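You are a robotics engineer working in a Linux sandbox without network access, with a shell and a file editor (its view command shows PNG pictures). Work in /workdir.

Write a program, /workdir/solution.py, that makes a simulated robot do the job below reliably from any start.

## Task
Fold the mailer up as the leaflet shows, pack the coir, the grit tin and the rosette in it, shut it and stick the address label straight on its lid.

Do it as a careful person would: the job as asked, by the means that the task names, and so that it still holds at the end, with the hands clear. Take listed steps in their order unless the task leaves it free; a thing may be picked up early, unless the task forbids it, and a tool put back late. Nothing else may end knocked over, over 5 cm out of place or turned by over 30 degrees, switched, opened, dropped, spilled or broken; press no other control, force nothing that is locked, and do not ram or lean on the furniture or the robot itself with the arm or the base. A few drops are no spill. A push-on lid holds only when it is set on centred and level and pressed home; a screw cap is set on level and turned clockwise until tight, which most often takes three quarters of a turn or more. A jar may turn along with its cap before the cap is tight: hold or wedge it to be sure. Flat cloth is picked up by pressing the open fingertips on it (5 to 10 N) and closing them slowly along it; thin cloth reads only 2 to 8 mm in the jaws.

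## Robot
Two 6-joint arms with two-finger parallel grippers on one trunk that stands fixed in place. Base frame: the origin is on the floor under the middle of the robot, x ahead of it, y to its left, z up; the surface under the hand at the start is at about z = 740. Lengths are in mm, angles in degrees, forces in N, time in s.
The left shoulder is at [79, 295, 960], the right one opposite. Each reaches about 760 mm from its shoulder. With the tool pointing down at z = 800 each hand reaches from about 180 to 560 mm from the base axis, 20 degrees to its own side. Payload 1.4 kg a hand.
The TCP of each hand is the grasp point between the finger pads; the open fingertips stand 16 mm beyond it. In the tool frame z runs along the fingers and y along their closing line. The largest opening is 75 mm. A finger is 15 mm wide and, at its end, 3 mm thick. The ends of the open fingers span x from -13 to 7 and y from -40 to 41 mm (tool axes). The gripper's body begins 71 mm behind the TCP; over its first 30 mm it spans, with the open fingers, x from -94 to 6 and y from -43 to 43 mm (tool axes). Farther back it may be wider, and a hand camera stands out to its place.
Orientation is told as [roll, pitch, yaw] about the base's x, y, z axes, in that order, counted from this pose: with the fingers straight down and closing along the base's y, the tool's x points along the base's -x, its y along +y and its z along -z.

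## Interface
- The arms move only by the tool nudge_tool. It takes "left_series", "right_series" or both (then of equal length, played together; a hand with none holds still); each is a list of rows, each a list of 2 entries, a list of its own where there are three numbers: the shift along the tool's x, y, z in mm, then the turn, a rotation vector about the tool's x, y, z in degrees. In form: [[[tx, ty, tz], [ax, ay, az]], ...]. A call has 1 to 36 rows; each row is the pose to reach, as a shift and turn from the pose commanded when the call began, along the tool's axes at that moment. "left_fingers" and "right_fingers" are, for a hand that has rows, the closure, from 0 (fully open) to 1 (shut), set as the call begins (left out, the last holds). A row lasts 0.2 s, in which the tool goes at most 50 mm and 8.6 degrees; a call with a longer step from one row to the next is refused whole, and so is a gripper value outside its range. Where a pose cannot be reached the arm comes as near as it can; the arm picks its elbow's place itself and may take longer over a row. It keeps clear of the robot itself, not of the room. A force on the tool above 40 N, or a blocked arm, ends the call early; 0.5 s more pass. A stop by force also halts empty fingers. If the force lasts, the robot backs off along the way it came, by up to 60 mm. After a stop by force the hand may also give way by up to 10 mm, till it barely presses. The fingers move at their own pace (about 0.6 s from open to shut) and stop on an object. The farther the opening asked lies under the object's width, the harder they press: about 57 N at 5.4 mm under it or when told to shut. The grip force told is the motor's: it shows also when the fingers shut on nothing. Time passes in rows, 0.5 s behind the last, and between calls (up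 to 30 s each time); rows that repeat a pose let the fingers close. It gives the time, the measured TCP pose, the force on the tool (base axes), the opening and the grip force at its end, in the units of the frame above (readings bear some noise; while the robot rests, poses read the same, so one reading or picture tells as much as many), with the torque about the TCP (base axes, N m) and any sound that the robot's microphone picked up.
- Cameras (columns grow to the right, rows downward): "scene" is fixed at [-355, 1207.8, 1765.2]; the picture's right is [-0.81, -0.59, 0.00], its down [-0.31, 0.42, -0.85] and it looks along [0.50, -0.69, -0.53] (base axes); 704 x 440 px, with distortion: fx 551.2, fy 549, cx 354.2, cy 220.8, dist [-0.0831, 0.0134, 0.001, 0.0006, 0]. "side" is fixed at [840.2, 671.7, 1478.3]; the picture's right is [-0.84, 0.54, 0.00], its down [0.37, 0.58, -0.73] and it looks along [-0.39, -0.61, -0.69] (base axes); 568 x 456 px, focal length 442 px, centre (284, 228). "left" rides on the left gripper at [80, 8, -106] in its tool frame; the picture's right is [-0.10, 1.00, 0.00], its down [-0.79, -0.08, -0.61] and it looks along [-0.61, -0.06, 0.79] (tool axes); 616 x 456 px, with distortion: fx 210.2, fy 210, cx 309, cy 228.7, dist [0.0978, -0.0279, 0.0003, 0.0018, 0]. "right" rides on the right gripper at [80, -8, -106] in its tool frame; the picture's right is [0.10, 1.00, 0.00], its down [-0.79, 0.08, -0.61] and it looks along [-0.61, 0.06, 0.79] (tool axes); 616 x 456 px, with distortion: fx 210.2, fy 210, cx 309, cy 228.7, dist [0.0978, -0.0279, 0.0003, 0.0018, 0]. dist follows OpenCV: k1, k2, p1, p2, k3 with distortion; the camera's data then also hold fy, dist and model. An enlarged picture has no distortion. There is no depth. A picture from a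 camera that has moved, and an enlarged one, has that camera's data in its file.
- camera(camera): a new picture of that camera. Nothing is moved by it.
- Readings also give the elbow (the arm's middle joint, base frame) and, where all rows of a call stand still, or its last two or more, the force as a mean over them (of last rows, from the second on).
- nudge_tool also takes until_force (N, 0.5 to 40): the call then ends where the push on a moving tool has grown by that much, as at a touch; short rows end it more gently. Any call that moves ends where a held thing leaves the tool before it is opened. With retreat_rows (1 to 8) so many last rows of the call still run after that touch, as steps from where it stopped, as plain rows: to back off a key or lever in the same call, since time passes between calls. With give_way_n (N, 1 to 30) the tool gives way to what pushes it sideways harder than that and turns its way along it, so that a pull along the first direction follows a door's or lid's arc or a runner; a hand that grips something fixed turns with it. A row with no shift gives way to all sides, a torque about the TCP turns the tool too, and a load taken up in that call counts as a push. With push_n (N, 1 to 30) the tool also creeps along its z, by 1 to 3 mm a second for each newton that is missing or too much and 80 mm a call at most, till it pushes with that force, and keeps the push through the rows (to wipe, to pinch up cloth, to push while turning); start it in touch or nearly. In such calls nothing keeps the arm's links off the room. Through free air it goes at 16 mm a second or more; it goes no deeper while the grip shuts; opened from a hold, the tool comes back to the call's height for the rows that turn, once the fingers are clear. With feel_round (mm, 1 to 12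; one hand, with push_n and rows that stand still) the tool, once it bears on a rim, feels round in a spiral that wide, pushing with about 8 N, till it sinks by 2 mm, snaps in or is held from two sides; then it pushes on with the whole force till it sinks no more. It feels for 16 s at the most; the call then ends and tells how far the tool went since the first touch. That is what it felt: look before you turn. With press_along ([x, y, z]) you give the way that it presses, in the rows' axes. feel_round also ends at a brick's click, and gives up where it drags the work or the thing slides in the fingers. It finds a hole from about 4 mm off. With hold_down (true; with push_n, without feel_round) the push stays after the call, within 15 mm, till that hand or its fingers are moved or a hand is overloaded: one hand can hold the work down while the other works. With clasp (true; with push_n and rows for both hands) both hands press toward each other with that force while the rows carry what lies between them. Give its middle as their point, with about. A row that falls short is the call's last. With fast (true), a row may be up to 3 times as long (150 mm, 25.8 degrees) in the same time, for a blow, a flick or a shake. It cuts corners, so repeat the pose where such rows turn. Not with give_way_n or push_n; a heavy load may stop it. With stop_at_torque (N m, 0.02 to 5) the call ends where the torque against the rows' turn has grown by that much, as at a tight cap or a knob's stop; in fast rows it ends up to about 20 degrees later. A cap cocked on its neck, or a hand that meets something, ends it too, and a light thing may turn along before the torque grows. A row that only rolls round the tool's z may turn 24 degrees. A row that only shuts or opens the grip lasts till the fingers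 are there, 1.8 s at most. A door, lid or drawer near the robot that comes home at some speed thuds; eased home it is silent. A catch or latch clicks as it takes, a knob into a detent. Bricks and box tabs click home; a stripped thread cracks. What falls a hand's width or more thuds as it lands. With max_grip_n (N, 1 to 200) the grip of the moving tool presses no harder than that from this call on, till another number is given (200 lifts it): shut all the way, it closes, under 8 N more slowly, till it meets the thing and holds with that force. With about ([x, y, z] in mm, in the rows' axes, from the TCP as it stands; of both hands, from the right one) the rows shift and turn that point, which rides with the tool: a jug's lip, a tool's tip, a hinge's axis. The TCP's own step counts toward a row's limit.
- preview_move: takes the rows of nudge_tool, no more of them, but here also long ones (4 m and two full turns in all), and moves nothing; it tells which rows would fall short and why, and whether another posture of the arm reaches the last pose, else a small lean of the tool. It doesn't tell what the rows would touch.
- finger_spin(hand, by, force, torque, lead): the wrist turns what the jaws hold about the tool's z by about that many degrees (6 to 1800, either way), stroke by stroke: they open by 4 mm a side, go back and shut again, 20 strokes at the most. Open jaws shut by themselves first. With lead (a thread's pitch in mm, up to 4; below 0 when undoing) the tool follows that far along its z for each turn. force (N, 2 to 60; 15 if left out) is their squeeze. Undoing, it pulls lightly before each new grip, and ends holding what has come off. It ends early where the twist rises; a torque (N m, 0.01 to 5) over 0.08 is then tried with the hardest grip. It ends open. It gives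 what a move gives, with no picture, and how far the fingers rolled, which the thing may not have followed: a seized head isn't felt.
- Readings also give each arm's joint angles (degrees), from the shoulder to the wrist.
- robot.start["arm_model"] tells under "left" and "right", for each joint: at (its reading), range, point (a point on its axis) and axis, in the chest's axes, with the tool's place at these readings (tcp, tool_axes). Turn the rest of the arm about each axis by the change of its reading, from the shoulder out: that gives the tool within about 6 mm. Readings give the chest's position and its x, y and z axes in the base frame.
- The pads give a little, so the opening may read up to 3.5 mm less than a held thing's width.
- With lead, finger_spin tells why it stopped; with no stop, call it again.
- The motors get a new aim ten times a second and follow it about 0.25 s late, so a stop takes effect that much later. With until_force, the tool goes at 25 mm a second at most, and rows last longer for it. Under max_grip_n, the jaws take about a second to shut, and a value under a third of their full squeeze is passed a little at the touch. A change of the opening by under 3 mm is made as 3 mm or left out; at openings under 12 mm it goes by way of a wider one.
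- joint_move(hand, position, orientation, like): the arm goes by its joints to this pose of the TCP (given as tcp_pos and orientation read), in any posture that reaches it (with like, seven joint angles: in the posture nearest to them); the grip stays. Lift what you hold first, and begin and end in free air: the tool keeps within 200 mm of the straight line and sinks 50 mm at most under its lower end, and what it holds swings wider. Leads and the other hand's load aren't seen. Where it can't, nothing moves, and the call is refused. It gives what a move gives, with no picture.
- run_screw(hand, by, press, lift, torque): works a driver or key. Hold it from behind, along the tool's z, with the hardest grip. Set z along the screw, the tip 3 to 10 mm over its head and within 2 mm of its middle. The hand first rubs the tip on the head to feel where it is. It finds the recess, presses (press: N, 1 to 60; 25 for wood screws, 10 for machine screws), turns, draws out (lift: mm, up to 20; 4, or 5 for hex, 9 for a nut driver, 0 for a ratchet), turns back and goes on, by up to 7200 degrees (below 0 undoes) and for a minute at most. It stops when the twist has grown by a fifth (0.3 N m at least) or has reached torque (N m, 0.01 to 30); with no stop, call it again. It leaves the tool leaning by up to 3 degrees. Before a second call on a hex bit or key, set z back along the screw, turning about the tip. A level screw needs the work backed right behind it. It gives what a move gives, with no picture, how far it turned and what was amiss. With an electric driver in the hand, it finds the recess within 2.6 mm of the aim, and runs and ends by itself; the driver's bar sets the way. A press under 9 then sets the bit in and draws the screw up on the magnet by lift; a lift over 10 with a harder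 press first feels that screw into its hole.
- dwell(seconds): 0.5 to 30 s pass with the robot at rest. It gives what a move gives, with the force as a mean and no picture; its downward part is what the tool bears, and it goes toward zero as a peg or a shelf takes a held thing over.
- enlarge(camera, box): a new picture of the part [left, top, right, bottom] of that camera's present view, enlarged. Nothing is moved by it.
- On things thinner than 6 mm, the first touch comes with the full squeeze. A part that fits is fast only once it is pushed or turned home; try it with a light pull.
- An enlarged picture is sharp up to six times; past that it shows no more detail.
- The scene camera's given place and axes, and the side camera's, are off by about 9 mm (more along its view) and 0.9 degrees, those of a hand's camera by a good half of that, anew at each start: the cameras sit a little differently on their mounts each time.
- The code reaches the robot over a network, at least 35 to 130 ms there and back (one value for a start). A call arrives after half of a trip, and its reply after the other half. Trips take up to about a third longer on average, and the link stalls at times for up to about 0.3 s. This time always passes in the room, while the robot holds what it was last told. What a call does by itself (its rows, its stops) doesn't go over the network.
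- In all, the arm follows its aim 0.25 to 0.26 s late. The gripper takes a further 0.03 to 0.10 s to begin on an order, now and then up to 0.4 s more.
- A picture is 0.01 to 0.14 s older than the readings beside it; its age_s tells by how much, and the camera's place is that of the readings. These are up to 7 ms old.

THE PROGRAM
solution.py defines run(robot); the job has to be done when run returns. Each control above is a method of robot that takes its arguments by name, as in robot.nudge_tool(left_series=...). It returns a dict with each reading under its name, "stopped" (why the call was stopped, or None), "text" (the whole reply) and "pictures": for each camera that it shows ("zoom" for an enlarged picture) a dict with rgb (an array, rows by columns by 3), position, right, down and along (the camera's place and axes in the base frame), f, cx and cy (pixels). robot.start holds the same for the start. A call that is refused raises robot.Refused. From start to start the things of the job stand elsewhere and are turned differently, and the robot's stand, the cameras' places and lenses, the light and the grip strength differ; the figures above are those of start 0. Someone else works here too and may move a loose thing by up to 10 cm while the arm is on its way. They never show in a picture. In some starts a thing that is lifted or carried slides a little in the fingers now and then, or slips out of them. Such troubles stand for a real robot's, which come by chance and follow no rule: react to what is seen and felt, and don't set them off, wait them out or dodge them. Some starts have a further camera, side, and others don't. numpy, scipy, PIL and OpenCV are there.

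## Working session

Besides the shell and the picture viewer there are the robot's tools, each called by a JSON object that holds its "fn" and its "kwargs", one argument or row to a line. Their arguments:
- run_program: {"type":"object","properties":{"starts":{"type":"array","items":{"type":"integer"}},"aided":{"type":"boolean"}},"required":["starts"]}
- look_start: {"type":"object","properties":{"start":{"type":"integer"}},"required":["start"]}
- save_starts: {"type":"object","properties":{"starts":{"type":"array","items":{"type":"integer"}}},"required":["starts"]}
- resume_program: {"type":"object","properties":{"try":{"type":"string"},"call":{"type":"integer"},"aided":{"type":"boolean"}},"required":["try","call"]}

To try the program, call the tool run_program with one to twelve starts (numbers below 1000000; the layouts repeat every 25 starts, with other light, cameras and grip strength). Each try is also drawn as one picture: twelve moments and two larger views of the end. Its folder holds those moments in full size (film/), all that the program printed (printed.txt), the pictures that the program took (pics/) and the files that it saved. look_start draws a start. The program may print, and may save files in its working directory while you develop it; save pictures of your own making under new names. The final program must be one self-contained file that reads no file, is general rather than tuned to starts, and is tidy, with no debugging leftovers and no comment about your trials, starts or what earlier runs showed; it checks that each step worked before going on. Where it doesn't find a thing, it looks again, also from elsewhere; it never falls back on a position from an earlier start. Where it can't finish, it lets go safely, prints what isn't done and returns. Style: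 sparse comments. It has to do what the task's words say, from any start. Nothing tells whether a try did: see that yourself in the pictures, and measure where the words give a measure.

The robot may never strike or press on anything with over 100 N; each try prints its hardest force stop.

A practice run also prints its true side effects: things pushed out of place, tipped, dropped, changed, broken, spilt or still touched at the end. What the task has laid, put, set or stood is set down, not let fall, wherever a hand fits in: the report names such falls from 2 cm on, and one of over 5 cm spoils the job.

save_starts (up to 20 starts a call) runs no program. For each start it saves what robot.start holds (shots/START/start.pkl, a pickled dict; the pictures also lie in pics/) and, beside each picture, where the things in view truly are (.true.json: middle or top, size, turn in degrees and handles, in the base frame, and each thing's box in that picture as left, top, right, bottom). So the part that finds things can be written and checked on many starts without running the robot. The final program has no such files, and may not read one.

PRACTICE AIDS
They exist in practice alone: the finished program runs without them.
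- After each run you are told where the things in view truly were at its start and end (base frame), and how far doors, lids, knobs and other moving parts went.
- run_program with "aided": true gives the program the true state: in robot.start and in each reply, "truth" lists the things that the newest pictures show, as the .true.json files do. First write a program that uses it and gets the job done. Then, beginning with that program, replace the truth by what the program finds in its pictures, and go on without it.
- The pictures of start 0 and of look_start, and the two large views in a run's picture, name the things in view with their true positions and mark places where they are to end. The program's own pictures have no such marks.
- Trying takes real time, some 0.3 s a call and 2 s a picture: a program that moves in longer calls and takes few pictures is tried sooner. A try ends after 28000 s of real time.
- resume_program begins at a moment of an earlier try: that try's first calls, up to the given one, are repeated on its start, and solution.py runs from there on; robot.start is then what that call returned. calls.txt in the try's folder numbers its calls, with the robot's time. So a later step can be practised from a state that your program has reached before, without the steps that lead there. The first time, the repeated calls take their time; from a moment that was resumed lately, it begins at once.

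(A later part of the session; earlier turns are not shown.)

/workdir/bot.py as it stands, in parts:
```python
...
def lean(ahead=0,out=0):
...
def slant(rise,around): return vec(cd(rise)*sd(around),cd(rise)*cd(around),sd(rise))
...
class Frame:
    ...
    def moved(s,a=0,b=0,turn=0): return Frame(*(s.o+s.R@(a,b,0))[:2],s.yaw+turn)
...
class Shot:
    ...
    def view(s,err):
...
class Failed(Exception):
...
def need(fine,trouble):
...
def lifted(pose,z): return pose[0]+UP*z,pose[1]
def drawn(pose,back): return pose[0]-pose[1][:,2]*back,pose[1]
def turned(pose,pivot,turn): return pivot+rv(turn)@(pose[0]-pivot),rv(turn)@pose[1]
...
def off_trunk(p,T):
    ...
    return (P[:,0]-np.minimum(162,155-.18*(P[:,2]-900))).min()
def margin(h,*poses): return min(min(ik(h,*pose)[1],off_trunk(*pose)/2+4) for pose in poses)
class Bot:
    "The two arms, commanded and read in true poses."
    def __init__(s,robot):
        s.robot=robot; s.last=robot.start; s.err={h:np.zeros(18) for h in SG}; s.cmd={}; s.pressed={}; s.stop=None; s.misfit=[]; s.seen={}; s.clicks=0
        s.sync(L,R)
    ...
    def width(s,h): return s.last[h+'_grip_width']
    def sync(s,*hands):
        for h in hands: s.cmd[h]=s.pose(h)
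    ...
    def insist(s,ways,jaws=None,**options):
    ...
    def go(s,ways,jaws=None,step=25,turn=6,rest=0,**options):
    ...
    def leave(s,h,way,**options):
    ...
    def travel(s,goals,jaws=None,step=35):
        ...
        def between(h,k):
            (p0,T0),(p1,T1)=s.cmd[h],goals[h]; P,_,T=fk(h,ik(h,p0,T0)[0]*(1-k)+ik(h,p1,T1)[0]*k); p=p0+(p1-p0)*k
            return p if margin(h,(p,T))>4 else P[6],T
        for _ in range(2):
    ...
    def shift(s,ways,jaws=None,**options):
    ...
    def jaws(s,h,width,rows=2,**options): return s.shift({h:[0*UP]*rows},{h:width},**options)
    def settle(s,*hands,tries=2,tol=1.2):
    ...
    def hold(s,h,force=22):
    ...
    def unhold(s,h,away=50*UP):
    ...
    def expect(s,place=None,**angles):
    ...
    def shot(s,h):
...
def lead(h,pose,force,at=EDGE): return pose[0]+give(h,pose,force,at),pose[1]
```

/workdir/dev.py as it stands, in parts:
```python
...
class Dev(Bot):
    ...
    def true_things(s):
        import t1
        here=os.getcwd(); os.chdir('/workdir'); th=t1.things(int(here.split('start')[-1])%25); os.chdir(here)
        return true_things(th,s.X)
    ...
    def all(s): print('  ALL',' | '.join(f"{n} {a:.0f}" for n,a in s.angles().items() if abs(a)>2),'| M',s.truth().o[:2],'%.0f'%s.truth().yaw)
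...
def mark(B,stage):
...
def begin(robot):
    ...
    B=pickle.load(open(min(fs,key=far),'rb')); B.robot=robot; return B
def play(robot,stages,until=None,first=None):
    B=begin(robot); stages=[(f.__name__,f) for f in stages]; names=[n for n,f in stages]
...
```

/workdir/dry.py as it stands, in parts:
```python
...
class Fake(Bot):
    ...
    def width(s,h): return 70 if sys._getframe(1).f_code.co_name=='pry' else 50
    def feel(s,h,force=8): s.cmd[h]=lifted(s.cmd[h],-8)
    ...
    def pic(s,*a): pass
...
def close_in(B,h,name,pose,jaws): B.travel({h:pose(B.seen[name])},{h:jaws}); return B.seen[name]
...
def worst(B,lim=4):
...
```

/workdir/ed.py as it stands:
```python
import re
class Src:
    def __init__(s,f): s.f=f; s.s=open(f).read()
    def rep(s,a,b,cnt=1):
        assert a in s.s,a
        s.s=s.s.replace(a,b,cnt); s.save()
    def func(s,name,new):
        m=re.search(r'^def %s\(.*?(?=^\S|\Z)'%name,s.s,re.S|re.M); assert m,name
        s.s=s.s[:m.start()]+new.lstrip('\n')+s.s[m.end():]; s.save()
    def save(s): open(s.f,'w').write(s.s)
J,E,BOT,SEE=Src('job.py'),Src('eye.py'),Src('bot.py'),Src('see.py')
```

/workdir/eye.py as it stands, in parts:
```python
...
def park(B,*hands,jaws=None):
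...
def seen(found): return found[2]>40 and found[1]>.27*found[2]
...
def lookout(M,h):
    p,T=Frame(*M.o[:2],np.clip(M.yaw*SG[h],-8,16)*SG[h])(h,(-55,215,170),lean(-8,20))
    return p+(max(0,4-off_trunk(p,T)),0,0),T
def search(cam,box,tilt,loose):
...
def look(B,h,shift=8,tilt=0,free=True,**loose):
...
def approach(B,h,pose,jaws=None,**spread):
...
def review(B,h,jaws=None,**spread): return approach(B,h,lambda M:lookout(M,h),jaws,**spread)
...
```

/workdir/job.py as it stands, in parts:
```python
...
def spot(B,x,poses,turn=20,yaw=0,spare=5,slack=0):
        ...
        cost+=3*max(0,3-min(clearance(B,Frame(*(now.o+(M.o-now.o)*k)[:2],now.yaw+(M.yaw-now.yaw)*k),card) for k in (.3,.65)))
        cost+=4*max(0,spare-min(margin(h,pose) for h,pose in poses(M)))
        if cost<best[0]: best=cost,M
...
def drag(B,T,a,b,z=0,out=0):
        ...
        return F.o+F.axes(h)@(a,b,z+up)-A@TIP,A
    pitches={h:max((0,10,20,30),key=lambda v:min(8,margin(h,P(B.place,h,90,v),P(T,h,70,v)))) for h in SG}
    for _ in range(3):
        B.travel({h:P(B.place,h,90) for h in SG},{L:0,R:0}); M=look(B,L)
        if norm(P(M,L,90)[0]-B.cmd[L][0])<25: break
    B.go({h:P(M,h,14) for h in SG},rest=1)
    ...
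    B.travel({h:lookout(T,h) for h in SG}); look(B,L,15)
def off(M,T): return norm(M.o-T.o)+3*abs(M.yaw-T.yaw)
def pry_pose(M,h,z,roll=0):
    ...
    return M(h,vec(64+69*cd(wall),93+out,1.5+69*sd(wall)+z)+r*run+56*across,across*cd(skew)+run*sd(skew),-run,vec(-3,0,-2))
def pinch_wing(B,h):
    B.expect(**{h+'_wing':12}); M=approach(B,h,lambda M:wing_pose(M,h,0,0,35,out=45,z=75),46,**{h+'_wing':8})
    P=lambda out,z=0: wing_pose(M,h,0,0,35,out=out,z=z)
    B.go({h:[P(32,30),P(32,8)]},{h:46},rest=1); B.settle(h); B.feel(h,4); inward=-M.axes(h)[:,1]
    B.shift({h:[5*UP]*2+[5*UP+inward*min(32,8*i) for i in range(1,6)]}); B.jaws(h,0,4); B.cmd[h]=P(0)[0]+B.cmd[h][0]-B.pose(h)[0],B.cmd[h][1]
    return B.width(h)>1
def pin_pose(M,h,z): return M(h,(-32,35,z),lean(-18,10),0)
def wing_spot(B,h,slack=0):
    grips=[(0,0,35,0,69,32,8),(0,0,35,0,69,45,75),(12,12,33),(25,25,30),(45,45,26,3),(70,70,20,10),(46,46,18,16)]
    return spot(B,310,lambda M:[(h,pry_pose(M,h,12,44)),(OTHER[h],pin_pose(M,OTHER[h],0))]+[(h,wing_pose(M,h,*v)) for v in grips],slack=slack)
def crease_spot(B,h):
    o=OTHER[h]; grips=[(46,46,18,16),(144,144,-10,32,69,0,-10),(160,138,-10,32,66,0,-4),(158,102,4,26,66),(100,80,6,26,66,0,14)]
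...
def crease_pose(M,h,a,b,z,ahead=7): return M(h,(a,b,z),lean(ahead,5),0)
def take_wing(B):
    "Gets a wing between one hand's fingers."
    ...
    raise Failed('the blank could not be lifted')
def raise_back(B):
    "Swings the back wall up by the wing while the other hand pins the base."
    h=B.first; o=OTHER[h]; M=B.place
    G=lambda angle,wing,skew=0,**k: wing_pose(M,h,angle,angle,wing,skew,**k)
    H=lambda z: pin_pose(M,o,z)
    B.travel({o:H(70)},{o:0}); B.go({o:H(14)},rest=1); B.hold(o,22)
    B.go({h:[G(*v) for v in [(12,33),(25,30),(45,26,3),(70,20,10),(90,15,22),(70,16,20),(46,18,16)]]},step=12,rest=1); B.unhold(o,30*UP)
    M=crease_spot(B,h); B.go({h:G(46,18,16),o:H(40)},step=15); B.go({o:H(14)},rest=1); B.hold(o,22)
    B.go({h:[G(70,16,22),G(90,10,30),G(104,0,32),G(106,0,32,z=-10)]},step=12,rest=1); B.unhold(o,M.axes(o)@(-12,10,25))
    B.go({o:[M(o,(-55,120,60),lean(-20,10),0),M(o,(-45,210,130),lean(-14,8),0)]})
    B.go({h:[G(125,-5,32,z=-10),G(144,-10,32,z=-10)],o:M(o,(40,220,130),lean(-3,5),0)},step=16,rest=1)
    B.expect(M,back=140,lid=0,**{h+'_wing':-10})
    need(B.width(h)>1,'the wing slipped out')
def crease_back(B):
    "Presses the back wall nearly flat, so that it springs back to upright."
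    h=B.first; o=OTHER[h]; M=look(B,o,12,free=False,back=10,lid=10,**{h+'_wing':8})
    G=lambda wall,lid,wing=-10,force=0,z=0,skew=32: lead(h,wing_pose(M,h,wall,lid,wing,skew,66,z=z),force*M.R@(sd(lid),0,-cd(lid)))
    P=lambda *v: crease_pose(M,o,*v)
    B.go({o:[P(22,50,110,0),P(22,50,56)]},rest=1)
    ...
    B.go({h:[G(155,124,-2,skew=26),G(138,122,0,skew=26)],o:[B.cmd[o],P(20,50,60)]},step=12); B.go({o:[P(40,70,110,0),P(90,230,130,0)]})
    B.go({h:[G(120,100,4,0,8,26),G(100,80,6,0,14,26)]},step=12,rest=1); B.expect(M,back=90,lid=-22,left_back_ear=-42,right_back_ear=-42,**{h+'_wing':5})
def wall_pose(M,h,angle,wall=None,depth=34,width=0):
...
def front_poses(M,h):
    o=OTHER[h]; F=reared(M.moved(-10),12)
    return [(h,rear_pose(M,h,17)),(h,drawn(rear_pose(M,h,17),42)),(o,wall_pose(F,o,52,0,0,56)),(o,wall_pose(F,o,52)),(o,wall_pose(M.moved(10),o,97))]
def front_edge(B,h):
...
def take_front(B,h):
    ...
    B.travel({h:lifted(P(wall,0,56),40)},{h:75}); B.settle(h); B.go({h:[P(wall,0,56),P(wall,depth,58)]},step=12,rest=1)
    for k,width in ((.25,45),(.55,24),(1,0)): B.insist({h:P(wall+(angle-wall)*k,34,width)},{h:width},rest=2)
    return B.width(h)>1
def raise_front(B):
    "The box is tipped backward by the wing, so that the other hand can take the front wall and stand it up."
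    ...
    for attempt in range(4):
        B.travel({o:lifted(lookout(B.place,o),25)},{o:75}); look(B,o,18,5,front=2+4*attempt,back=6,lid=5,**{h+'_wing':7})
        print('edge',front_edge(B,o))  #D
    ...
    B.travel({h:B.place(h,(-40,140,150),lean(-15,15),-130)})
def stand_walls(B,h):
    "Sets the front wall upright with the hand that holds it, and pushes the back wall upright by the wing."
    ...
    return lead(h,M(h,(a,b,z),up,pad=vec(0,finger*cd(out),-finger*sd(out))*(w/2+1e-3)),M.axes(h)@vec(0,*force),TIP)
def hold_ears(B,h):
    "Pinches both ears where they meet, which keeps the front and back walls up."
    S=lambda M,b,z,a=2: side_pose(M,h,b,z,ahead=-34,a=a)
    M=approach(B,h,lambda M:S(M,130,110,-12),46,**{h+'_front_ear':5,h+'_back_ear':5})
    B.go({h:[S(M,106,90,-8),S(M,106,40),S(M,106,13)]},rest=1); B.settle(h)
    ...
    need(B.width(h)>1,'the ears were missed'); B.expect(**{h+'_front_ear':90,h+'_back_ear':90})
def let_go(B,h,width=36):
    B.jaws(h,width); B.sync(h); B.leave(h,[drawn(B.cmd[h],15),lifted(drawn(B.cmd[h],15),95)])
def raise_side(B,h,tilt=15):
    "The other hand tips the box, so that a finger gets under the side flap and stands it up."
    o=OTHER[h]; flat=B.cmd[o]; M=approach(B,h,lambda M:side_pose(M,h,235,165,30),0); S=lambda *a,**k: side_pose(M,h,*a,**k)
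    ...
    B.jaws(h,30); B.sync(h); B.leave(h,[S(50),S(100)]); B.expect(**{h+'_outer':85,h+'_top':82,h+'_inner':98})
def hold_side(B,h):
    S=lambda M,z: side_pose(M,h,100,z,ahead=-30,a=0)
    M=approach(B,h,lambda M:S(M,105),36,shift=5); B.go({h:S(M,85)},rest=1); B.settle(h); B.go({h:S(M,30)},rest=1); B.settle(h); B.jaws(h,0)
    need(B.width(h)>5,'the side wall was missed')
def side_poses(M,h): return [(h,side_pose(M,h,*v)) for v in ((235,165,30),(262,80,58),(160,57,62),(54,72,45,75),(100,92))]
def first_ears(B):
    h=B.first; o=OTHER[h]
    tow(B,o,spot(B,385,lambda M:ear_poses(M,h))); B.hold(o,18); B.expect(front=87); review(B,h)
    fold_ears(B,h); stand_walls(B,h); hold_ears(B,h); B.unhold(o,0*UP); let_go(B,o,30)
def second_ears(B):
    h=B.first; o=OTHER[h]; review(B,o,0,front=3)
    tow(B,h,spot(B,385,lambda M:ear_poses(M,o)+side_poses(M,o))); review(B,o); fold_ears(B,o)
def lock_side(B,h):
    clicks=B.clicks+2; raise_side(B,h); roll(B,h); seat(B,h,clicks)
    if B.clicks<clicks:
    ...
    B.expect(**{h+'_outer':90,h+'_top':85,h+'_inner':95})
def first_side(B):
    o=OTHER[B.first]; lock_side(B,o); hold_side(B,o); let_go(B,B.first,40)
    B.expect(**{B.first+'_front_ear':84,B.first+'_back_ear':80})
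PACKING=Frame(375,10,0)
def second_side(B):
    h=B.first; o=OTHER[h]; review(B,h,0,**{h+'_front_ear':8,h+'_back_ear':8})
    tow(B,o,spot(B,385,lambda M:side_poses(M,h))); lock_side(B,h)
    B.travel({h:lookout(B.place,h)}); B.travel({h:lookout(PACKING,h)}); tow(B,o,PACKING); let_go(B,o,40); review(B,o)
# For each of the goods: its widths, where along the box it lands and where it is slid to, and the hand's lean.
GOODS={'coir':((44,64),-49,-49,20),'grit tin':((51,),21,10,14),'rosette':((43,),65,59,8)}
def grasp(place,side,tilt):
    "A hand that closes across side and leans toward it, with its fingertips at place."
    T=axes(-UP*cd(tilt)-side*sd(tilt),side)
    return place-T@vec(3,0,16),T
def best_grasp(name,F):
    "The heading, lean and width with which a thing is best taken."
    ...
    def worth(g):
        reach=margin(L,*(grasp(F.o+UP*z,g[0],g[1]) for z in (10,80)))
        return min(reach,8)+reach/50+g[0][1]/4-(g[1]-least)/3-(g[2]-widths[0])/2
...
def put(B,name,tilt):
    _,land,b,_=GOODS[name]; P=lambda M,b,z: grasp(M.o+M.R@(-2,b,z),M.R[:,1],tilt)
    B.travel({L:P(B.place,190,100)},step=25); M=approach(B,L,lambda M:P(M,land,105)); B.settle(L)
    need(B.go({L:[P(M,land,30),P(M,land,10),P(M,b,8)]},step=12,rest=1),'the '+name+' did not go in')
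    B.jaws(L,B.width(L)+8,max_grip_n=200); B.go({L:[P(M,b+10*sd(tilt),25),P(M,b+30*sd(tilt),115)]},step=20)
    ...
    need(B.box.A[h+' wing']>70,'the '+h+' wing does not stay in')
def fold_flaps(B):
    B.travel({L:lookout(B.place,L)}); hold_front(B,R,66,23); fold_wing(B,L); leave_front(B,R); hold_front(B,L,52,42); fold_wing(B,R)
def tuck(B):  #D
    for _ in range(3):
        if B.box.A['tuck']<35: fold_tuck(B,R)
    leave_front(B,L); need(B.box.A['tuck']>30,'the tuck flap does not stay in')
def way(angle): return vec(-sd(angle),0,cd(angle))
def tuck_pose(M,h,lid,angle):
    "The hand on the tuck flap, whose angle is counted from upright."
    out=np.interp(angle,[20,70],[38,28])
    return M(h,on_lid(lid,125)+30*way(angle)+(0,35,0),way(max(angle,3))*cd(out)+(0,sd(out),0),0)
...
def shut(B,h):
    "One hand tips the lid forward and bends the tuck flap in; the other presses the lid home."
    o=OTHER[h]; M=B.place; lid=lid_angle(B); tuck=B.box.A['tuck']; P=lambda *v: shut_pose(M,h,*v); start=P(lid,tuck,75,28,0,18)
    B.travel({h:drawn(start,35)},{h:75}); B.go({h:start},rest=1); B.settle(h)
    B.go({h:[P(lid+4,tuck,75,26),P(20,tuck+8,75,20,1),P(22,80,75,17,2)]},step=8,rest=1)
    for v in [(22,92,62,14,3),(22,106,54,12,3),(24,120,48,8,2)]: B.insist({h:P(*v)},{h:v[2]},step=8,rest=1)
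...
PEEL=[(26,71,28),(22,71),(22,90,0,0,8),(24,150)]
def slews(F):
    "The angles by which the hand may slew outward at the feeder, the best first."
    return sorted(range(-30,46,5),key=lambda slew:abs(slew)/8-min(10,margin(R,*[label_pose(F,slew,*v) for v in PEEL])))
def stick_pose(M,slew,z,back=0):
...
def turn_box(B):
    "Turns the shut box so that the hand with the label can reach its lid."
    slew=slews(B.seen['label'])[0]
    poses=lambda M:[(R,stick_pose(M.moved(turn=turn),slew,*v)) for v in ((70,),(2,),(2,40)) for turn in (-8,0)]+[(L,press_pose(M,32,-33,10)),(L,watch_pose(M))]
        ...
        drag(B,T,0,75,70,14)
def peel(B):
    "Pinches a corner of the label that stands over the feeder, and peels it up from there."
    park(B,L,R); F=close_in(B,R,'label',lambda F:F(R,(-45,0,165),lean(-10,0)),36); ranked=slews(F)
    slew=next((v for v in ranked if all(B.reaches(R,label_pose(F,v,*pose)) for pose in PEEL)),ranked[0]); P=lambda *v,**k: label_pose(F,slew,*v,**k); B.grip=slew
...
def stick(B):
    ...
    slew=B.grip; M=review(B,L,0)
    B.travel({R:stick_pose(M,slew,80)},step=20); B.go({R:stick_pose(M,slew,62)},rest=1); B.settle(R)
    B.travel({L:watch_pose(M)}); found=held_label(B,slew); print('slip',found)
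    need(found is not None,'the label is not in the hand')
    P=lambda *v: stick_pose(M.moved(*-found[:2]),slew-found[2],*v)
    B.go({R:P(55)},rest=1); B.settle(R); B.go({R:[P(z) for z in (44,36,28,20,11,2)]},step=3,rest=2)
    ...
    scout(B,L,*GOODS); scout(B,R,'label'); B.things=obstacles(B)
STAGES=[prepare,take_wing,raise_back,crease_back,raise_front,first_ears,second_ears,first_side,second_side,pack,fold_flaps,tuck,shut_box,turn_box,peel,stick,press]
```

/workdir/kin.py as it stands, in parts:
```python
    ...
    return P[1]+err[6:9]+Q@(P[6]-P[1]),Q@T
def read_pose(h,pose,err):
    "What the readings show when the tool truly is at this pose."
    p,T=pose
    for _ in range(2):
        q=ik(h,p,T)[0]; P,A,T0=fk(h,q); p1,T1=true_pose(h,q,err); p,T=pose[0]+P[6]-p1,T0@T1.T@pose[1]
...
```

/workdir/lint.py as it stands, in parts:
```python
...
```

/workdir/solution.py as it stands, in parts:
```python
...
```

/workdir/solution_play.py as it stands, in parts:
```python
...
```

```bash
cd /workdir && cp job.py keep/job_173.py && cat > /tmp/e1.py <<'E'
import sys; sys.path.insert(0,'/workdir')
from ed import *
BOT.rep('''def margin(h,*poses): return min(min(ik(h,*pose)[1],off_trunk(*pose)/2+4) for pose in poses)
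''','')
BOT.rep('''    def sync(s,*hands):''','''    def margin(s,h,*poses):
        "Roughly the degrees by which the poses keep off the joints' ends and the trunk."
        return min(min(ik(h,*pose)[1],off_trunk(*pose)/2+1) for pose in (read_pose(h,pose,s.err[h],1) for pose in poses))
    def sync(s,*hands):''')
BOT.rep('margin(h,(p,T))>4','s.margin(h,(p,T))>3')
K=Src('kin.py'); K.rep('def read_pose(h,pose,err):','def read_pose(h,pose,err,rounds=2):'); K.rep('for _ in range(2):','for _ in range(rounds):')
J.rep('min(margin(h,pose)','min(B.margin(h,pose)')
J.rep('min(8,margin(h,','min(8,B.margin(h,')
J.rep('reach=margin(L,','reach=B.margin(L,')
J.rep('def best_grasp(name,F)','def best_grasp(B,name,F)'); J.rep('best_grasp(name,','best_grasp(B,name,',9)
J.rep('def slews(F)','def slews(B,F)'); J.rep('min(10,margin(R,','min(10,B.margin(R,'); J.rep("slews(B.seen['label'])","slews(B,B.seen['label'])"); J.rep('ranked=slews(F)','ranked=slews(B,F)')
E.rep('max(0,4-off_trunk(p,T))','max(0,14-off_trunk(p,T))')
J.func('pinch_wing','''
def pinch_wing(B,h):
    "Slides a finger under the wing that has been pried up, and closes on it."
    M=approach(B,h,lambda M:wing_pose(M,h,0,0,35,out=45,z=75),46,**{h+'_wing':8}); inward=-M.axes(h)[:,1]
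    P=lambda out,z=0: wing_pose(M,h,0,0,35,out=out,z=z); lacking=lambda: (P(0)[0]-B.pose(h)[0])@inward
    B.go({h:[P(32,30),P(32,8)]},{h:46},rest=1); B.settle(h); B.feel(h,4)
    for _ in range(3):
        B.sync(h); B.go({h:lifted(B.cmd[h],3.5)},rest=1); B.settle(h); B.shift({h:[inward*lacking()*min(1,i/5) for i in range(1,7)]})
        if lacking()<6: break
    B.jaws(h,0,4); B.cmd[h]=P(0)[0]+B.cmd[h][0]-B.pose(h)[0],B.cmd[h][1]
''')
J.func('take_wing','''
def grip_wing(B,h):
    "Takes the wing where it stands in the air, unless the hand has it."
    for _ in range(3):
        if holding(B,h): return
        B.jaws(h,44); B.go({h:drawn(B.cmd[h],45)}); M=review(B,h,shift=15,back=20,lid=15,**{h+'_wing':10}); wall=B.box.A['back']; lid=wall+B.box.A['lid']
        pose=wing_pose(M,h,wall,lid,B.box.A[h+' wing'],np.interp(lid,(25,46,90),(3,16,26)),66)
        B.travel({h:drawn(pose,50)},{h:44}); B.go({h:pose},step=15,rest=1); B.settle(h); B.jaws(h,0)
    need(holding(B,h),'the wing cannot be held')
def take_wing(B):
    "Gets a wing between one hand's fingers."
    B.first=h=B.first or min(SG,key=lambda h:wing_spot(B,h).cost+crease_spot(B,h).cost)
    if B.box.A['back']>14: return grip_wing(B,h)
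    for _ in range(6):
        for _ in range(4):
            T=wing_spot(B,h,8)
            if off(B.place,T)<10: break
            drag(B,T,10,135)
        if not pry(B,h): continue
        B.expect(**{h+'_wing':12}); pinch_wing(B,h)
        if holding(B,h): return
        B.jaws(h,46); B.go({h:lifted(drawn(B.cmd[h],40),60)}); review(B,h,**{h+'_wing':8})
    raise Failed('the blank could not be lifted')
''')
J.rep('def off(M,T)','def holding(B,h): return 1<B.width(h)<14\ndef off(M,T)')
J.func('raise_back','''
def raise_back(B):
    "Swings the back wall up by the wing while the other hand pins the base."
    h=B.first; o=OTHER[h]; M=B.place; wall=B.box.A['back']
    G=lambda angle,wing,skew=0,**k: wing_pose(M,h,angle,angle,wing,skew,**k)
    H=lambda z: pin_pose(M,o,z)
    B.travel({o:H(70)},{o:0})
    if wall<35:
        B.go({o:H(14)},rest=1); B.hold(o,22)
        B.go({h:[G(*v) for v in [(12,33),(25,30),(45,26,3),(70,20,10),(90,15,22),(70,16,20),(46,18,16)] if v[0]>wall]},step=12,rest=1); B.unhold(o,30*UP)
    wall=np.clip(wall,46,70); B.expect(back=wall-8); need(holding(B,h),'the wing slipped out')
    M=crease_spot(B,h); B.go({h:G(wall,18,16),o:H(40)},step=15); B.go({o:H(14)},rest=1); B.hold(o,22)
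    B.go({h:[G(70,16,22),G(90,10,30),G(104,0,32),G(106,0,32,z=-10)]},step=12,rest=1); B.unhold(o,M.axes(o)@(-12,10,25))
    B.go({o:[M(o,(-55,120,60),lean(-20,10),0),M(o,(-45,210,130),lean(-14,8),0)]})
    B.go({h:[G(125,-5,32,z=-10),G(144,-10,32,z=-10)],o:M(o,(40,220,130),lean(-3,5),0)},step=16,rest=1)
    B.expect(M,back=60,lid=0,**{h+'_wing':0}); need(holding(B,h),'the wing slipped out')
''')
J.rep('''    h=B.first; o=OTHER[h]; M=look(B,o,12,free=False,back=10,lid=10,**{h+'_wing':8})
    G=lambda wall,lid,wing=-10,force=0,z=0,skew=32: lead(h,wing_pose(M,h,wall,lid,wing,skew,66,z=z),force*M.R@(sd(lid),0,-cd(lid)))
''','''    h=B.first; o=OTHER[h]; B.expect(back=137,lid=8,**{h+'_wing':-5}); M=look(B,o,12,free=False,back=10,lid=12,**{h+'_wing':8})
    out=(B.cmd[h][0]-wing_pose(M,h,144,144,-10,32)[0])@M.axes(h)[:,1]; B.expect(back=75,lid=0)
    print('out',out)  #D
    G=lambda wall,lid,wing=-10,force=0,z=0,skew=32: lead(h,wing_pose(M,h,wall,lid,wing,skew,66,out,z),force*M.R@(sd(lid),0,-cd(lid)))
''')
J.rep('''B.expect(M,back=90,lid=-22,left_back_ear=-42,right_back_ear=-42,**{h+'_wing':5})''','''B.expect(M,back=85,lid=-22,left_back_ear=-38,right_back_ear=-38,**{h+'_wing':2})''')
J.func('raise_front','''
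def tip_back(B,h):
    "The box is tipped backward by the wing, so that the other hand can take the front wall."
    o=OTHER[h]; grip_wing(B,h); was=B.place; M=spot(B,380,lambda M:front_poses(M,h),32,12*SG[h]); half=Frame(*(was.o+M.o)[:2]/2,(was.yaw+M.yaw)/2); z=18
    print(M.o,M.yaw,M.cost)  #D
    B.go({h:[rear_pose(half,h,-20,14),rear_pose(M,h,-10,14),rear_pose(M,h,5,14),rear_pose(M,h,17,z)]},step=12,rest=1)
    F=reared(M.moved(12),10); B.box=Mailer(F.o,F.R,B.box.A); B.expect(back=76,lid=-28)
    for attempt in range(4):
        need(holding(B,h),'the wing slipped out')
        B.travel({o:lifted(lookout(B.place,o),25)},{o:75}); look(B,o,18,5,front=2+3*attempt,back=6,lid=8,**{h+'_wing':7})
        print('edge',front_edge(B,o))  #D
        if front_edge(B,o)<36 and z<70: z+=min(36,52-front_edge(B,o)); B.go({h:rear_pose(M,h,17,z)},step=12,rest=1); B.box.o[2]+=12
        elif take_front(B,o): break
    B.jaws(h,36); B.go({h:drawn(B.cmd[h],42)},step=15); B.expect(B.place,back=86,lid=-23,**{h+'_wing':0})
def raise_front(B):
    "Stands the front wall up, and keeps hold of it."
    h=B.first; o=OTHER[h]
    if B.box.A['front']<15: tip_back(B,h)
    else: take_front(B,o)
    need(holding(B,o),'the front wall was missed'); M=B.place
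    B.go({o:[lifted(wall_pose(M,o,76),12),wall_pose(M,o,91)]},step=10,turn=4,rest=1); B.expect(front=40); need(holding(B,o),'the front wall slipped out')
    B.expect(front=85); review(B,h,0,shift=15,front=7,back=6,lid=6,**{h+'_wing':8})
''')
J.rep('''    for k,width in ((.25,45),(.55,24),(1,0)): B.insist({h:P(wall+(angle-wall)*k,34,width)},{h:width},rest=2)
    return B.width(h)>1''','''    for k,width in ((.25,45),(.55,24),(1,0)): B.insist({h:P(wall+(angle-wall)*k,34,width)},{h:width},rest=2)
    if not holding(B,h): B.jaws(h,75); B.leave(h,drawn(B.cmd[h],70))
    return holding(B,h)''')
J.rep('wall_pose(M.moved(10),o,97)','wall_pose(M.moved(10),o,91)')
J.func('stand_walls','''
def set_front(B,h,angle,within):
    "Turns the front wall with the other hand, which holds it. Past upright, its ears would jam on the table."
    o=OTHER[h]
    for _ in range(6):
        M=review(B,h,front=6,back=5,lid=4,**{h+'_front_ear':6,h+'_back_ear':6}); more=angle-B.box.A['front']
        if abs(more)<within: return M
        B.go({o:turned(B.cmd[o],M.o-64*M.R[:,0],M.R[:,1]*more)},rest=2); B.expect(front=angle)
    need(abs(more)<4,'the front wall does not stand upright')
def stand_back(B,h):
    "Pushes the back wall upright by the wing."
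    for _ in range(3):
        if B.box.A['back']>86: return
        M=B.place; lid=B.box.A['back']+B.box.A['lid']; P=lambda a,b: M(h,(64+a+66*cd(lid),b,70+66*sd(lid)),slant(40,0),(0,0,-1))
        B.travel({h:P(40,200)}); B.go({h:[P(45,125),P(-45,125),P(10,125),P(10,200)]},step=12); B.expect(back=89,lid=B.box.A['lid']+8); review(B,h,back=5,lid=6)
''')
J.rep('''        for _ in range(3):
            if B.box.A[h+ear]<62: fold_ear(B,h,end)
        need(B.box.A[h+ear]>=62,''','''        for _ in range(3):
            if B.box.A[h+ear]<80: fold_ear(B,h,end)
        need(B.box.A[h+ear]>=62,''')
J.func('let_go','''
def let_go(B,h,width=36):
    B.jaws(h,width); B.sync(h); B.leave(h,lifted(B.cmd[h],105))
''')
J.func('first_ears','''
def first_ears(B):
    h=B.first; o=OTHER[h]
    tow(B,o,spot(B,385,lambda M:ear_poses(M,h)+[(h,ears_grip(M,h,100,13)),(o,wall_pose(M,o,85))])); B.hold(o,18); set_front(B,h,85.5,2.6)
    fold_ears(B,h); set_front(B,h,88,1.7); stand_back(B,h); hold_ears(B,h); B.unhold(o,0*UP); let_go(B,o,30)
''')
J.func('second_ears','''
def second_ears(B):
    h=B.first; o=OTHER[h]; review(B,o,0,front=12,back=8); need(min(B.box.A['front'],B.box.A['back'])>78,'the ears do not hold the walls up')
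    tow(B,h,spot(B,385,lambda M:ear_poses(M,o)+side_poses(M,o)+[(h,ears_grip(M,h,100,13))])); review(B,o); fold_ears(B,o)
''')
J.rep('''def hold_ears(B,h):
    "Pinches both ears where they meet, which keeps the front and back walls up."
    S=lambda M,b,z,a=2: side_pose(M,h,b,z,ahead=-34,a=a)
''','''def ears_grip(M,h,b,z,a=2): return side_pose(M,h,b,z,ahead=-34,a=a)
def hold_ears(B,h):
    "Pinches both ears where they meet, which keeps the front and back walls up."
    S=lambda M,*v: ears_grip(M,h,*v)
''')
J.func('first_side','''
def first_side(B): lock_side(B,OTHER[B.first])
''')
J.func('second_side','''
def second_side(B):
    h=B.first; o=OTHER[h]; hold_side(B,o)
    if holding(B,h): let_go(B,h,40); B.expect(**{h+'_front_ear':84,h+'_back_ear':80})
    review(B,h,0,**{h+'_front_ear':8,h+'_back_ear':8})
    tow(B,o,spot(B,385,lambda M:side_poses(M,h)+[(o,side_grip(M,o,30))])); lock_side(B,h)
def to_packing(B):
    h=B.first; o=OTHER[h]; B.travel({h:lookout(B.place,h)})
    if not holding(B,o): hold_side(B,o)
    B.travel({h:lookout(PACKING,h)}); tow(B,o,PACKING); let_go(B,o,40); review(B,o)
''')
J.rep('''def hold_side(B,h):
    S=lambda M,z: side_pose(M,h,100,z,ahead=-30,a=0)
''','''def side_grip(M,h,z): return side_pose(M,h,100,z,ahead=-30,a=0)
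def hold_side(B,h):
    S=lambda M,z: side_grip(M,h,z)
''')
J.rep('''def tuck(B):  #D
    for _ in range(3):''','''    for _ in range(3):''')
J.rep('STAGES=[prepare,take_wing,raise_back,crease_back,raise_front,first_ears,second_ears,first_side,second_side,pack,fold_flaps,tuck,shut_box,turn_box,peel,stick,press]',
'''def release(B):
    "Lets go with both hands and takes them clear."
    B.pressed.clear()
    for h in SG:
        if B.width(h)>1: B.jaws(h,min(75,B.width(h)+28),max_grip_n=200)
        B.sync(h); back=drawn(B.cmd[h],45*cd(np.degrees(np.arcsin(-B.cmd[h][1][2,2]))))
        B.go({h:[back,lifted(back,max(20,905-back[0][2]))]},step=15); B.sync(h)
def take_stock(B):
    "Looks at a mailer that has been let go of, whose loose parts have sprung back."
    A=B.box.A; B.expect(B.place); loose=dict(back=15,lid=12,left_wing=15,right_wing=15,tuck=12)
    if A['front']>15 and max(A['left inner'],A['right inner'])<80: A['front']=45; loose.update(front=20,left_front_ear=15,right_front_ear=15)
    for h in (OTHER[B.first],B.first): review(B,h,0,shift=18,**loose)
STEPS={'finding the things':[prepare],
 'raising the back wall':[take_wing,raise_back,crease_back],
 'the front wall, the ears and the first side wall':[raise_front,first_ears,second_ears,first_side],
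 'the second side wall':[second_side],
 'setting the box down':[to_packing],
 'packing':[pack],
 'shutting the box':[fold_flaps,shut_box],
 'taking the label':[turn_box,peel],
 'sticking the label on':[stick],
 'pressing the label down':[press]}''')
BOT.rep('s.seen={}; s.clicks=0','s.seen={}; s.clicks=0; s.first=None')
D=Src('dev.py')
D.s=D.s[:D.s.index('def play(')]+'''def play(robot,steps,until=None,first=None,tries=2):
    import job
    B=begin(robot); flat=[(f.__name__,g) for g,fs in steps.items() for f in fs]; names=[n for n,g in flat]
    if B.stage=='end': B.stage=B.done and names[names.index(B.done)+1]
    if first: B.stage=first
    i=names.index(B.stage) if B.stage else 0; fails={}
    while i<len(flat):
        n,g=flat[i]; mark(B,n)
        if n==until: return
        try: getattr(job,n)(B); B.done=n; i+=1
        except Failed as e:
            print('FAILED',n,e); B.all(); fails[g]=fails.get(g,0)+1
            for h in SG: B.pic(h,'z%d%s'%(sum(fails.values()),h[0]))
            try:
                job.release(B)
                if fails[g]>=tries: return print('GAVE UP')
                if B.first: job.take_stock(B)
            except Failed as e: return print('FAILED stock',e)
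            i=names.index(steps[g][0].__name__)
    mark(B,'end')
'''
D.save()
E
python3 /tmp/e1.py && sed -i 's/STAGES/STEPS/' solution_play.py && python3 lint.py job eye; grep -n "margin(" *.py | grep -v "^t[0-9]\|job_\|^core\|^steps\|^lib0" | cut -c1-120; cat t9.py dry.py
```

```text
bot.py:87:    def margin(s,h,*poses):
bot.py:134:            return p if s.margin(h,(p,T))>3 else P[6],T
job.py:21:        cost+=4*max(0,spare-min(B.margin(h,pose) for h,pose in poses(M)))
job.py:30:    pitches={h:max((0,10,20,30),key=lambda v:min(8,B.margin(h,P(B.place,h,90,v),P(T,h,70,v)))) for h in SG}
job.py:302:        reach=B.margin(L,*(grasp(F.o+UP*z,g[0],g[1]) for z in (10,80)))
job.py:411:    return sorted(range(-30,46,5),key=lambda slew:abs(slew)/8-min(10,B.margin(R,*[label_pose(F,slew,*v) for v
from dry import *
import t1,dev,time,sys
spots=[]; real=job.spot
f=lambda M:'%.0f,%.0f,%.0f'%(*M.o[:2],M.yaw)
for n in (map(int,sys.argv[1:]) if sys.argv[1:] else range(25)):
    th=t1.things(n); m=th['mailer']; t=time.time()
    B=Fake(Mailer((*m['centre'][:2],740),rv(UP*(m['yaw']+90))),L,th); B.things=obstacles(B); job.print=lambda *a:None; out=[]
    for st in STAGES[1:]: st(B); out.append(f(B.place))
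    print(n,B.first[0],' '.join(o for i,o in enumerate(out) if i==0 or o!=out[i-1]),'|',worst(B,1),'|',arms(B,12),'|',room_gaps(B,th,6))
"dry run of stages: IK margins by line for given places"
import sys, job, eye, bot, dev, t1, collections, model
from job import *
class Fake(Bot):
    clicks=property(lambda s:len(s.rows),lambda s,v:None)
    def __init__(s,box,first,th=None):
        s.err={h:np.zeros(18) for h in SG}; s.cmd={h:parked(h) for h in SG}; s.pressed={}; s.stop=None; s.box=box; s.first=first; s.rows=[]; s.both=[]; s.w={L:0,R:0}
        s.last={L+'_moment':[-9,0,0],R+'_moment':[9,0,0]}; th=th or t1.things(13)
        s.seen={k:Frame(*th[n]['centre'][:2],th[n]['yaw']+90*(k=='label')) for k,n in zip(FOOT,('coir','grit tin','rosette','address label'))}
    def pose(s,h): return s.cmd[h]
    def force(s,h): return vec(0,0,30)
    def width(s,h): return 70 if sys._getframe(1).f_code.co_name=='pry' else 50
    def feel(s,h,force=8): s.cmd[h]=lifted(s.cmd[h],-8)
    def reaches(s,h,pose): return True
    def judge_thing(s,*a): pass
    def pic(s,*a): pass
    keep_label=pic
    def send(s,rows,jaws=None,**k):
        f=sys._getframe(1)
        while not f.f_code.co_filename.endswith('job.py'): f=f.f_back
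        s.w.update(jaws or {})
        for i in range(len(next(iter(rows.values())))): s.both.append(('%s:%d'%(f.f_code.co_name,f.f_lineno),*[rows[h][i] if h in rows else s.cmd[h] for h in SG],dict(s.w)))
        for h,w in rows.items(): s.cmd[h]=w[-1]; s.rows+=[('%s:%d%s'%(f.f_code.co_name,f.f_lineno,h[0].upper()),h,p,s.w[h],s.box.copy()) for p in w]
        return True
def nolook(B,h,*a,**k):
    if B.box.A['back']>95 and B.box.A['front']>80: B.box.A['back']=90
    return B.place
job.look=eye.look=nolook
job.front_edge=lambda *a:50
job.need=lambda *a:None
job.scout=lambda *a:None; job.held_label=lambda *a:np.zeros(3); job.spy=lambda *a,**k:None; Fake.shot=lambda s,h:type("S",(),{"view":lambda s,e:None})()
def close_in(B,h,name,pose,jaws): B.travel({h:pose(B.seen[name])},{h:jaws}); return B.seen[name]
job.close_in=close_in
def unpacked(B,real=job.unpacked):
    B.shot=lambda h:type('S',(),{'view':lambda s,e:None})(); job.spy=lambda *a,**k:B.place; return real(B)
job.unpacked=unpacked
def costed(M): M.cost=0; return M
def dry(first,place,stages=None,things=None):
    if things is None: job.spot=lambda B,x,*a,**k:costed(Frame(x,*place))
    B=Fake(Mailer((380,place[0],740),rv(UP*place[1])),first); B.things=things
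    for f in stages or STAGES[1:]: f(B)
    return B
def worst(B,lim=4):
    W={}
    for tag,h,p,w,box in B.rows:
        q,m=ik(h,*p); j=np.minimum(q-LIMITS[:,0],LIMITS[:,1]-q)
        if off_trunk(*p)<0 and off_trunk(*p)<W.get(tag+'T',(0,))[0]: W[tag+'T']=off_trunk(*p),''
        if m<W.get(tag,(lim,))[0]: W[tag]=m,'J%d'%(j.argmin()+1) if j.min()<=m+1e-6 else 'far'
    return ' '.join('%s %.0f%s'%(t,*v) for t,v in W.items())
def arms(B,lim=25):
    W={}
    for tag,pl,pr,w in B.both[::2]: W[tag]=min(W.get(tag,999),model.arms(pl,pr))
    return ' '.join('%s[%d]'%kv for kv in W.items() if kv[1]<lim)
def hands(B,lim=25):
    W={}
    for tag,pl,pr,w in B.both[::2]:
        if norm(pl[0]-pr[0])<330: W[tag]=min(W.get(tag,(999,)),model.hands(pl,w[L],pr,w[R]))
    return ' '.join('%s[%d %s]'%(k,*v) for k,v in W.items() if v[0]<lim)
def room_gaps(B,th,lim=12):
    "the hands' gaps to the feeder, the goods and the table"
    t=th['address label']; F=Frame(*t['centre'][:2],t['yaw']+90).moved(37.7); t=th['grit tin']; G=Frame(*t['centre'][:2],t['yaw']); W={}; packed=False
    for tag,h,p,w,box in B.rows[::2]:
        P,names=model.skin(10*round(w/10)); X=P@p[1].T+p[0]; f=tag.split(':')[0]; packed|=f=='put'
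        for k,M,size in (('feeder',F,(60,59,77)),('board',G,(50,130,9)),('goods',G,(30,112,42))):
            if k!='feeder' and f=='fetch' or k=='goods' and packed: continue
            d=abs((X-M.o)@M.R)-size; d=norm(np.maximum(d,0),1)+np.minimum(d.max(1),0); i=d.argmin()
            if k=='feeder' and f=='peel' and names[i][:3] in ('tip','fin'): continue
            W[tag]=min(W.get(tag,(999,)),(round(d[i]),k+'/'+names[i]))
        far=np.array([n[:3] not in ('tip','fin') for n in names]); W[tag]=min(W[tag] if tag in W else (999,),(round(X[far,2].min()-740),'table'))
    return ' '.join('%s[%d %s]'%(k,*v) for k,v in W.items() if v[0]<lim)
if __name__=='__main__':
    B=dry(L,(40,0)); print(worst(B)); print(arms(B,40)); print(hands(B,35))
```

```bash
cd /workdir && cat > /tmp/e2.py <<'E'
import sys; sys.path.insert(0,'/workdir')
from ed import *
J.rep('front=2+3*attempt','front=2+4*attempt')
J.func('fold_flaps','''
def fold_flaps(B):
    B.travel({L:lookout(B.place,L)})
    if B.box.A['left wing']<70: hold_front(B,R,66,23); fold_wing(B,L); leave_front(B,R)
    if B.box.A['right wing']>=70 and B.box.A['tuck']>30: return
    hold_front(B,L,52,42); fold_wing(B,R)
    for _ in range(3):
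        if B.box.A['tuck']<35: fold_tuck(B,R)
    leave_front(B,L); need(B.box.A['tuck']>30,'the tuck flap does not stay in')
''')
J.rep('''    o=OTHER[h]; M=B.place; lid=lid_angle(B); tuck=B.box.A['tuck']; P=lambda *v: shut_pose(M,h,*v); start=P(lid,tuck,75,28,0,18)
''','''    o=OTHER[h]; M=review(B,h,lid=6,tuck=8); lid=now=lid_angle(B); tuck=B.box.A['tuck']
    def P(lid,tuck,width,tilt,*v): return shut_pose(M,h,max(lid,now),tuck,width,tilt+.7*max(0,now-lid),*v)
    start=P(min(lid,10),tuck,75,28,0,18)
''')
J.rep("[P(lid+4,tuck,75,26),","[P(min(lid,10)+4,tuck,75,26),")
J.rep('''    B.travel({L:P(B.place,190,100)},step=25); M=approach(B,L,lambda M:P(M,land,105)); B.settle(L)
''','''    B.travel({L:P(B.place,190,100)},step=25); M=approach(B,L,lambda M:P(M,land,105)); B.settle(L); need(B.width(L)>30,'the '+name+' slipped')
''')
J.rep('''    park(B,L,R); F=close_in(B,R,'label',lambda F:F(R,(-45,0,165),lean(-10,0)),36);''','''    park(B,L,R); F=close_in(B,R,'label',feeder_view,36);''')
J.rep('def peel(B):','def feeder_view(F): return F(R,(-45,0,165),lean(-10,0))\ndef peel(B):')
J.rep('''    B.travel({R:stick_pose(M,slew,80)},step=20); B.go({R:stick_pose(M,slew,62)},rest=1); B.settle(R)
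    B.travel({L:watch_pose(M)}); found=held_label(B,slew); print('slip',found)
    need(found is not None,'the label is not in the hand')
''','''    def bring(): B.travel({R:stick_pose(M,slew,80)},step=20); B.go({R:stick_pose(M,slew,62)},rest=1); B.settle(R)
    bring(); B.travel({L:watch_pose(M)}); found=held_label(B,slew)
    print('slip',found)  #D
    if found is None:
        F=B.seen['label']; B.travel({R:lifted(B.cmd[R],40),L:lookout(M,L)}); B.travel({R:lifted(feeder_view(F),20)},step=20)
        need(spy(B.shot(R).view(B.err),'label',FOOT['label'],F) is None,'the label stayed on the feeder')
        bring(); B.travel({L:watch_pose(M)}); found=np.zeros(3)
''')
J.rep(""" 'taking the label':[turn_box,peel],
 'sticking the label on':[stick],""",""" 'sticking the label on':[turn_box,peel,stick],""")
D=Src('dry.py'); D.rep('job.front_edge=','job.holding=lambda *a:True; STAGES=[f for fs in STEPS.values() for f in fs]\njob.front_edge=')
E
python3 /tmp/e2.py && python3 lint.py job eye; time python3 t9.py 0 2 4 9 20 24 2>&1 | cut -c1-600
```

```text
0 l 310,20,20 405,50,4 392,45,24 370,-10,-0 370,140,-0 385,0,-0 375,10,-0 425,0,24 | shut:402LT -3 shut:404LT -19 |  | pinch_wing:74L[-5 goods/root+] pinch_wing:76L[1 goods/body]
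2 l 295,30,-0 405,-30,4 392,-16,16 355,-30,-0 340,0,4 385,-50,-0 375,10,-0 410,30,24 | shut:402LT -3 shut:404LT -19 peel:436RT -24 peel:437RT -11 peel:439RT -10 peel:441RT -8 peel:442RT -3 |  | fold_ear:199R[0 feeder/motor] raise_side:244R[-2 feeder/body]
4 l 310,70,-0 390,100,8 391,107,32 355,100,-0 370,130,-0 385,0,-0 375,10,-0 410,0,28 | raise_back:120LT -1 raise_back:120L -1J6 crease_back:129R -7far crease_back:131L -1J6 crease_back:131R -6far crease_back:133R -7far shut:402LT -3 shut:404LT -19 |  | fold_ear:199R[-3 feeder/motor]
9 l 310,90,4 390,90,8 391,107,32 385,100,8 400,140,-4 385,0,-0 375,10,-0 425,40,8 | raise_back:120LT -1 crease_back:129R -4far crease_back:131R -3far crease_back:133R -3far shut:402LT -3 shut:404LT -19 |  | fold_ear:199R[0 feeder/motor] raise_side:244R[5 feeder/body]
20 l 280,10,-8 405,-40,4 392,-16,16 385,-50,4 340,20,4 385,-30,-0 375,10,-0 410,0,32 | raise_back:114RT -15 raise_back:115RT -8 shut:402LT -3 shut:404LT -19 |  | fold_ear:199R[1 feeder/motor]
24 l 295,0,20 405,0,4 392,-16,16 385,-70,4 385,0,-4 385,0,-0 375,10,-0 410,0,28 | drag:40LT -3 drag:42LT -3 raise_back:114RT -3 fetch:308L -16far fetch:310L -15far fetch:312L -12far fetch:313L -16far put:317L -9far shut:402LT -3 shut:404LT -19 |  | 
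real	1m1.803s
user	1m1.927s
sys	0m0.048s
```

```bash
cd /workdir && grep -n "" job.py | sed -n 395,406p | cut -c1-220; cat > /tmp/a.py <<'E'
import sys; sys.path.insert(0,'/workdir')
from dry import *
job.print=lambda *a:None
for x in (365,375,385,395,405,415):
    B=Fake(Mailer((x,10,740),np.eye(3),{'front':90,'back':90,'lid':-12}),L)
    for f in (pack,fold_flaps): f(B)
    turn_wing(B,L); squeeze_wing(B,L); squeeze_wing(B,R); B.expect(lid=-10,tuck=50); shut_box(B)
    print(x,worst(B,6))
E
python3 /tmp/a.py
```

```text
395:    def P(lid,tuck,width,tilt,*v): return shut_pose(M,h,max(lid,now),tuck,width,tilt+.7*max(0,now-lid),*v)
396:    start=P(min(lid,10),tuck,75,28,0,18)
397:    B.travel({h:drawn(start,35)},{h:75}); B.go({h:start},rest=1); B.settle(h)
398:    B.go({h:[P(min(lid,10)+4,tuck,75,26),P(20,tuck+8,75,20,1),P(22,80,75,17,2)]},step=8,rest=1)
399:    for v in [(22,92,62,14,3),(22,106,54,12,3),(24,120,48,8,2)]: B.insist({h:P(*v)},{h:v[2]},step=8,rest=1)
400:    for lid in (36,48,56,63,69): B.insist({h:P(lid,120,48,lid-25,1)},step=8,rest=1)
401:    Q=lambda lid,gap: M(o,on_lid(lid,55,-gap)+(0,45,0),lean(-3,25),0)
402:    B.travel({o:Q(70,70)},{o:0}); B.go({o:Q(70,0)},step=10,rest=1); B.insist({h:drawn(B.cmd[h],50)},step=8,rest=1)
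403:    B.go({o:[Q(lid,-3) for lid in (80,86,92)]},step=5,rest=1); B.hold(o,15)
404:    B.go({h:lifted(carried(B.cmd[h],M,M.moved(-20,SG[h]*60)),20)}); B.travel({h:lookout(M,h)}); B.unhold(o,70*UP)
405:    B.expect(lid=85,tuck=90,left_wing=90,right_wing=90); review(B,o,shift=15,lid=14,tuck=8)
406:def shut_box(B):
365 shut:402LT -13 shut:404LT -29
375 shut:402LT -3 shut:404LT -19
385 shut:404LT -9
395 
405 
415 squeeze_wing:360L 6J4 shut:397L 4far
```

```bash
cd /workdir && sed -i 's/PACKING=Frame(375,10,0)/PACKING=Frame(400,10,0)/' job.py && cp solution_play.py solution.py && cat solution.py
```

```text
import sys; sys.path.insert(0,'/workdir')
from dev import *
from job import *
def run(robot): play(robot,STEPS)
```

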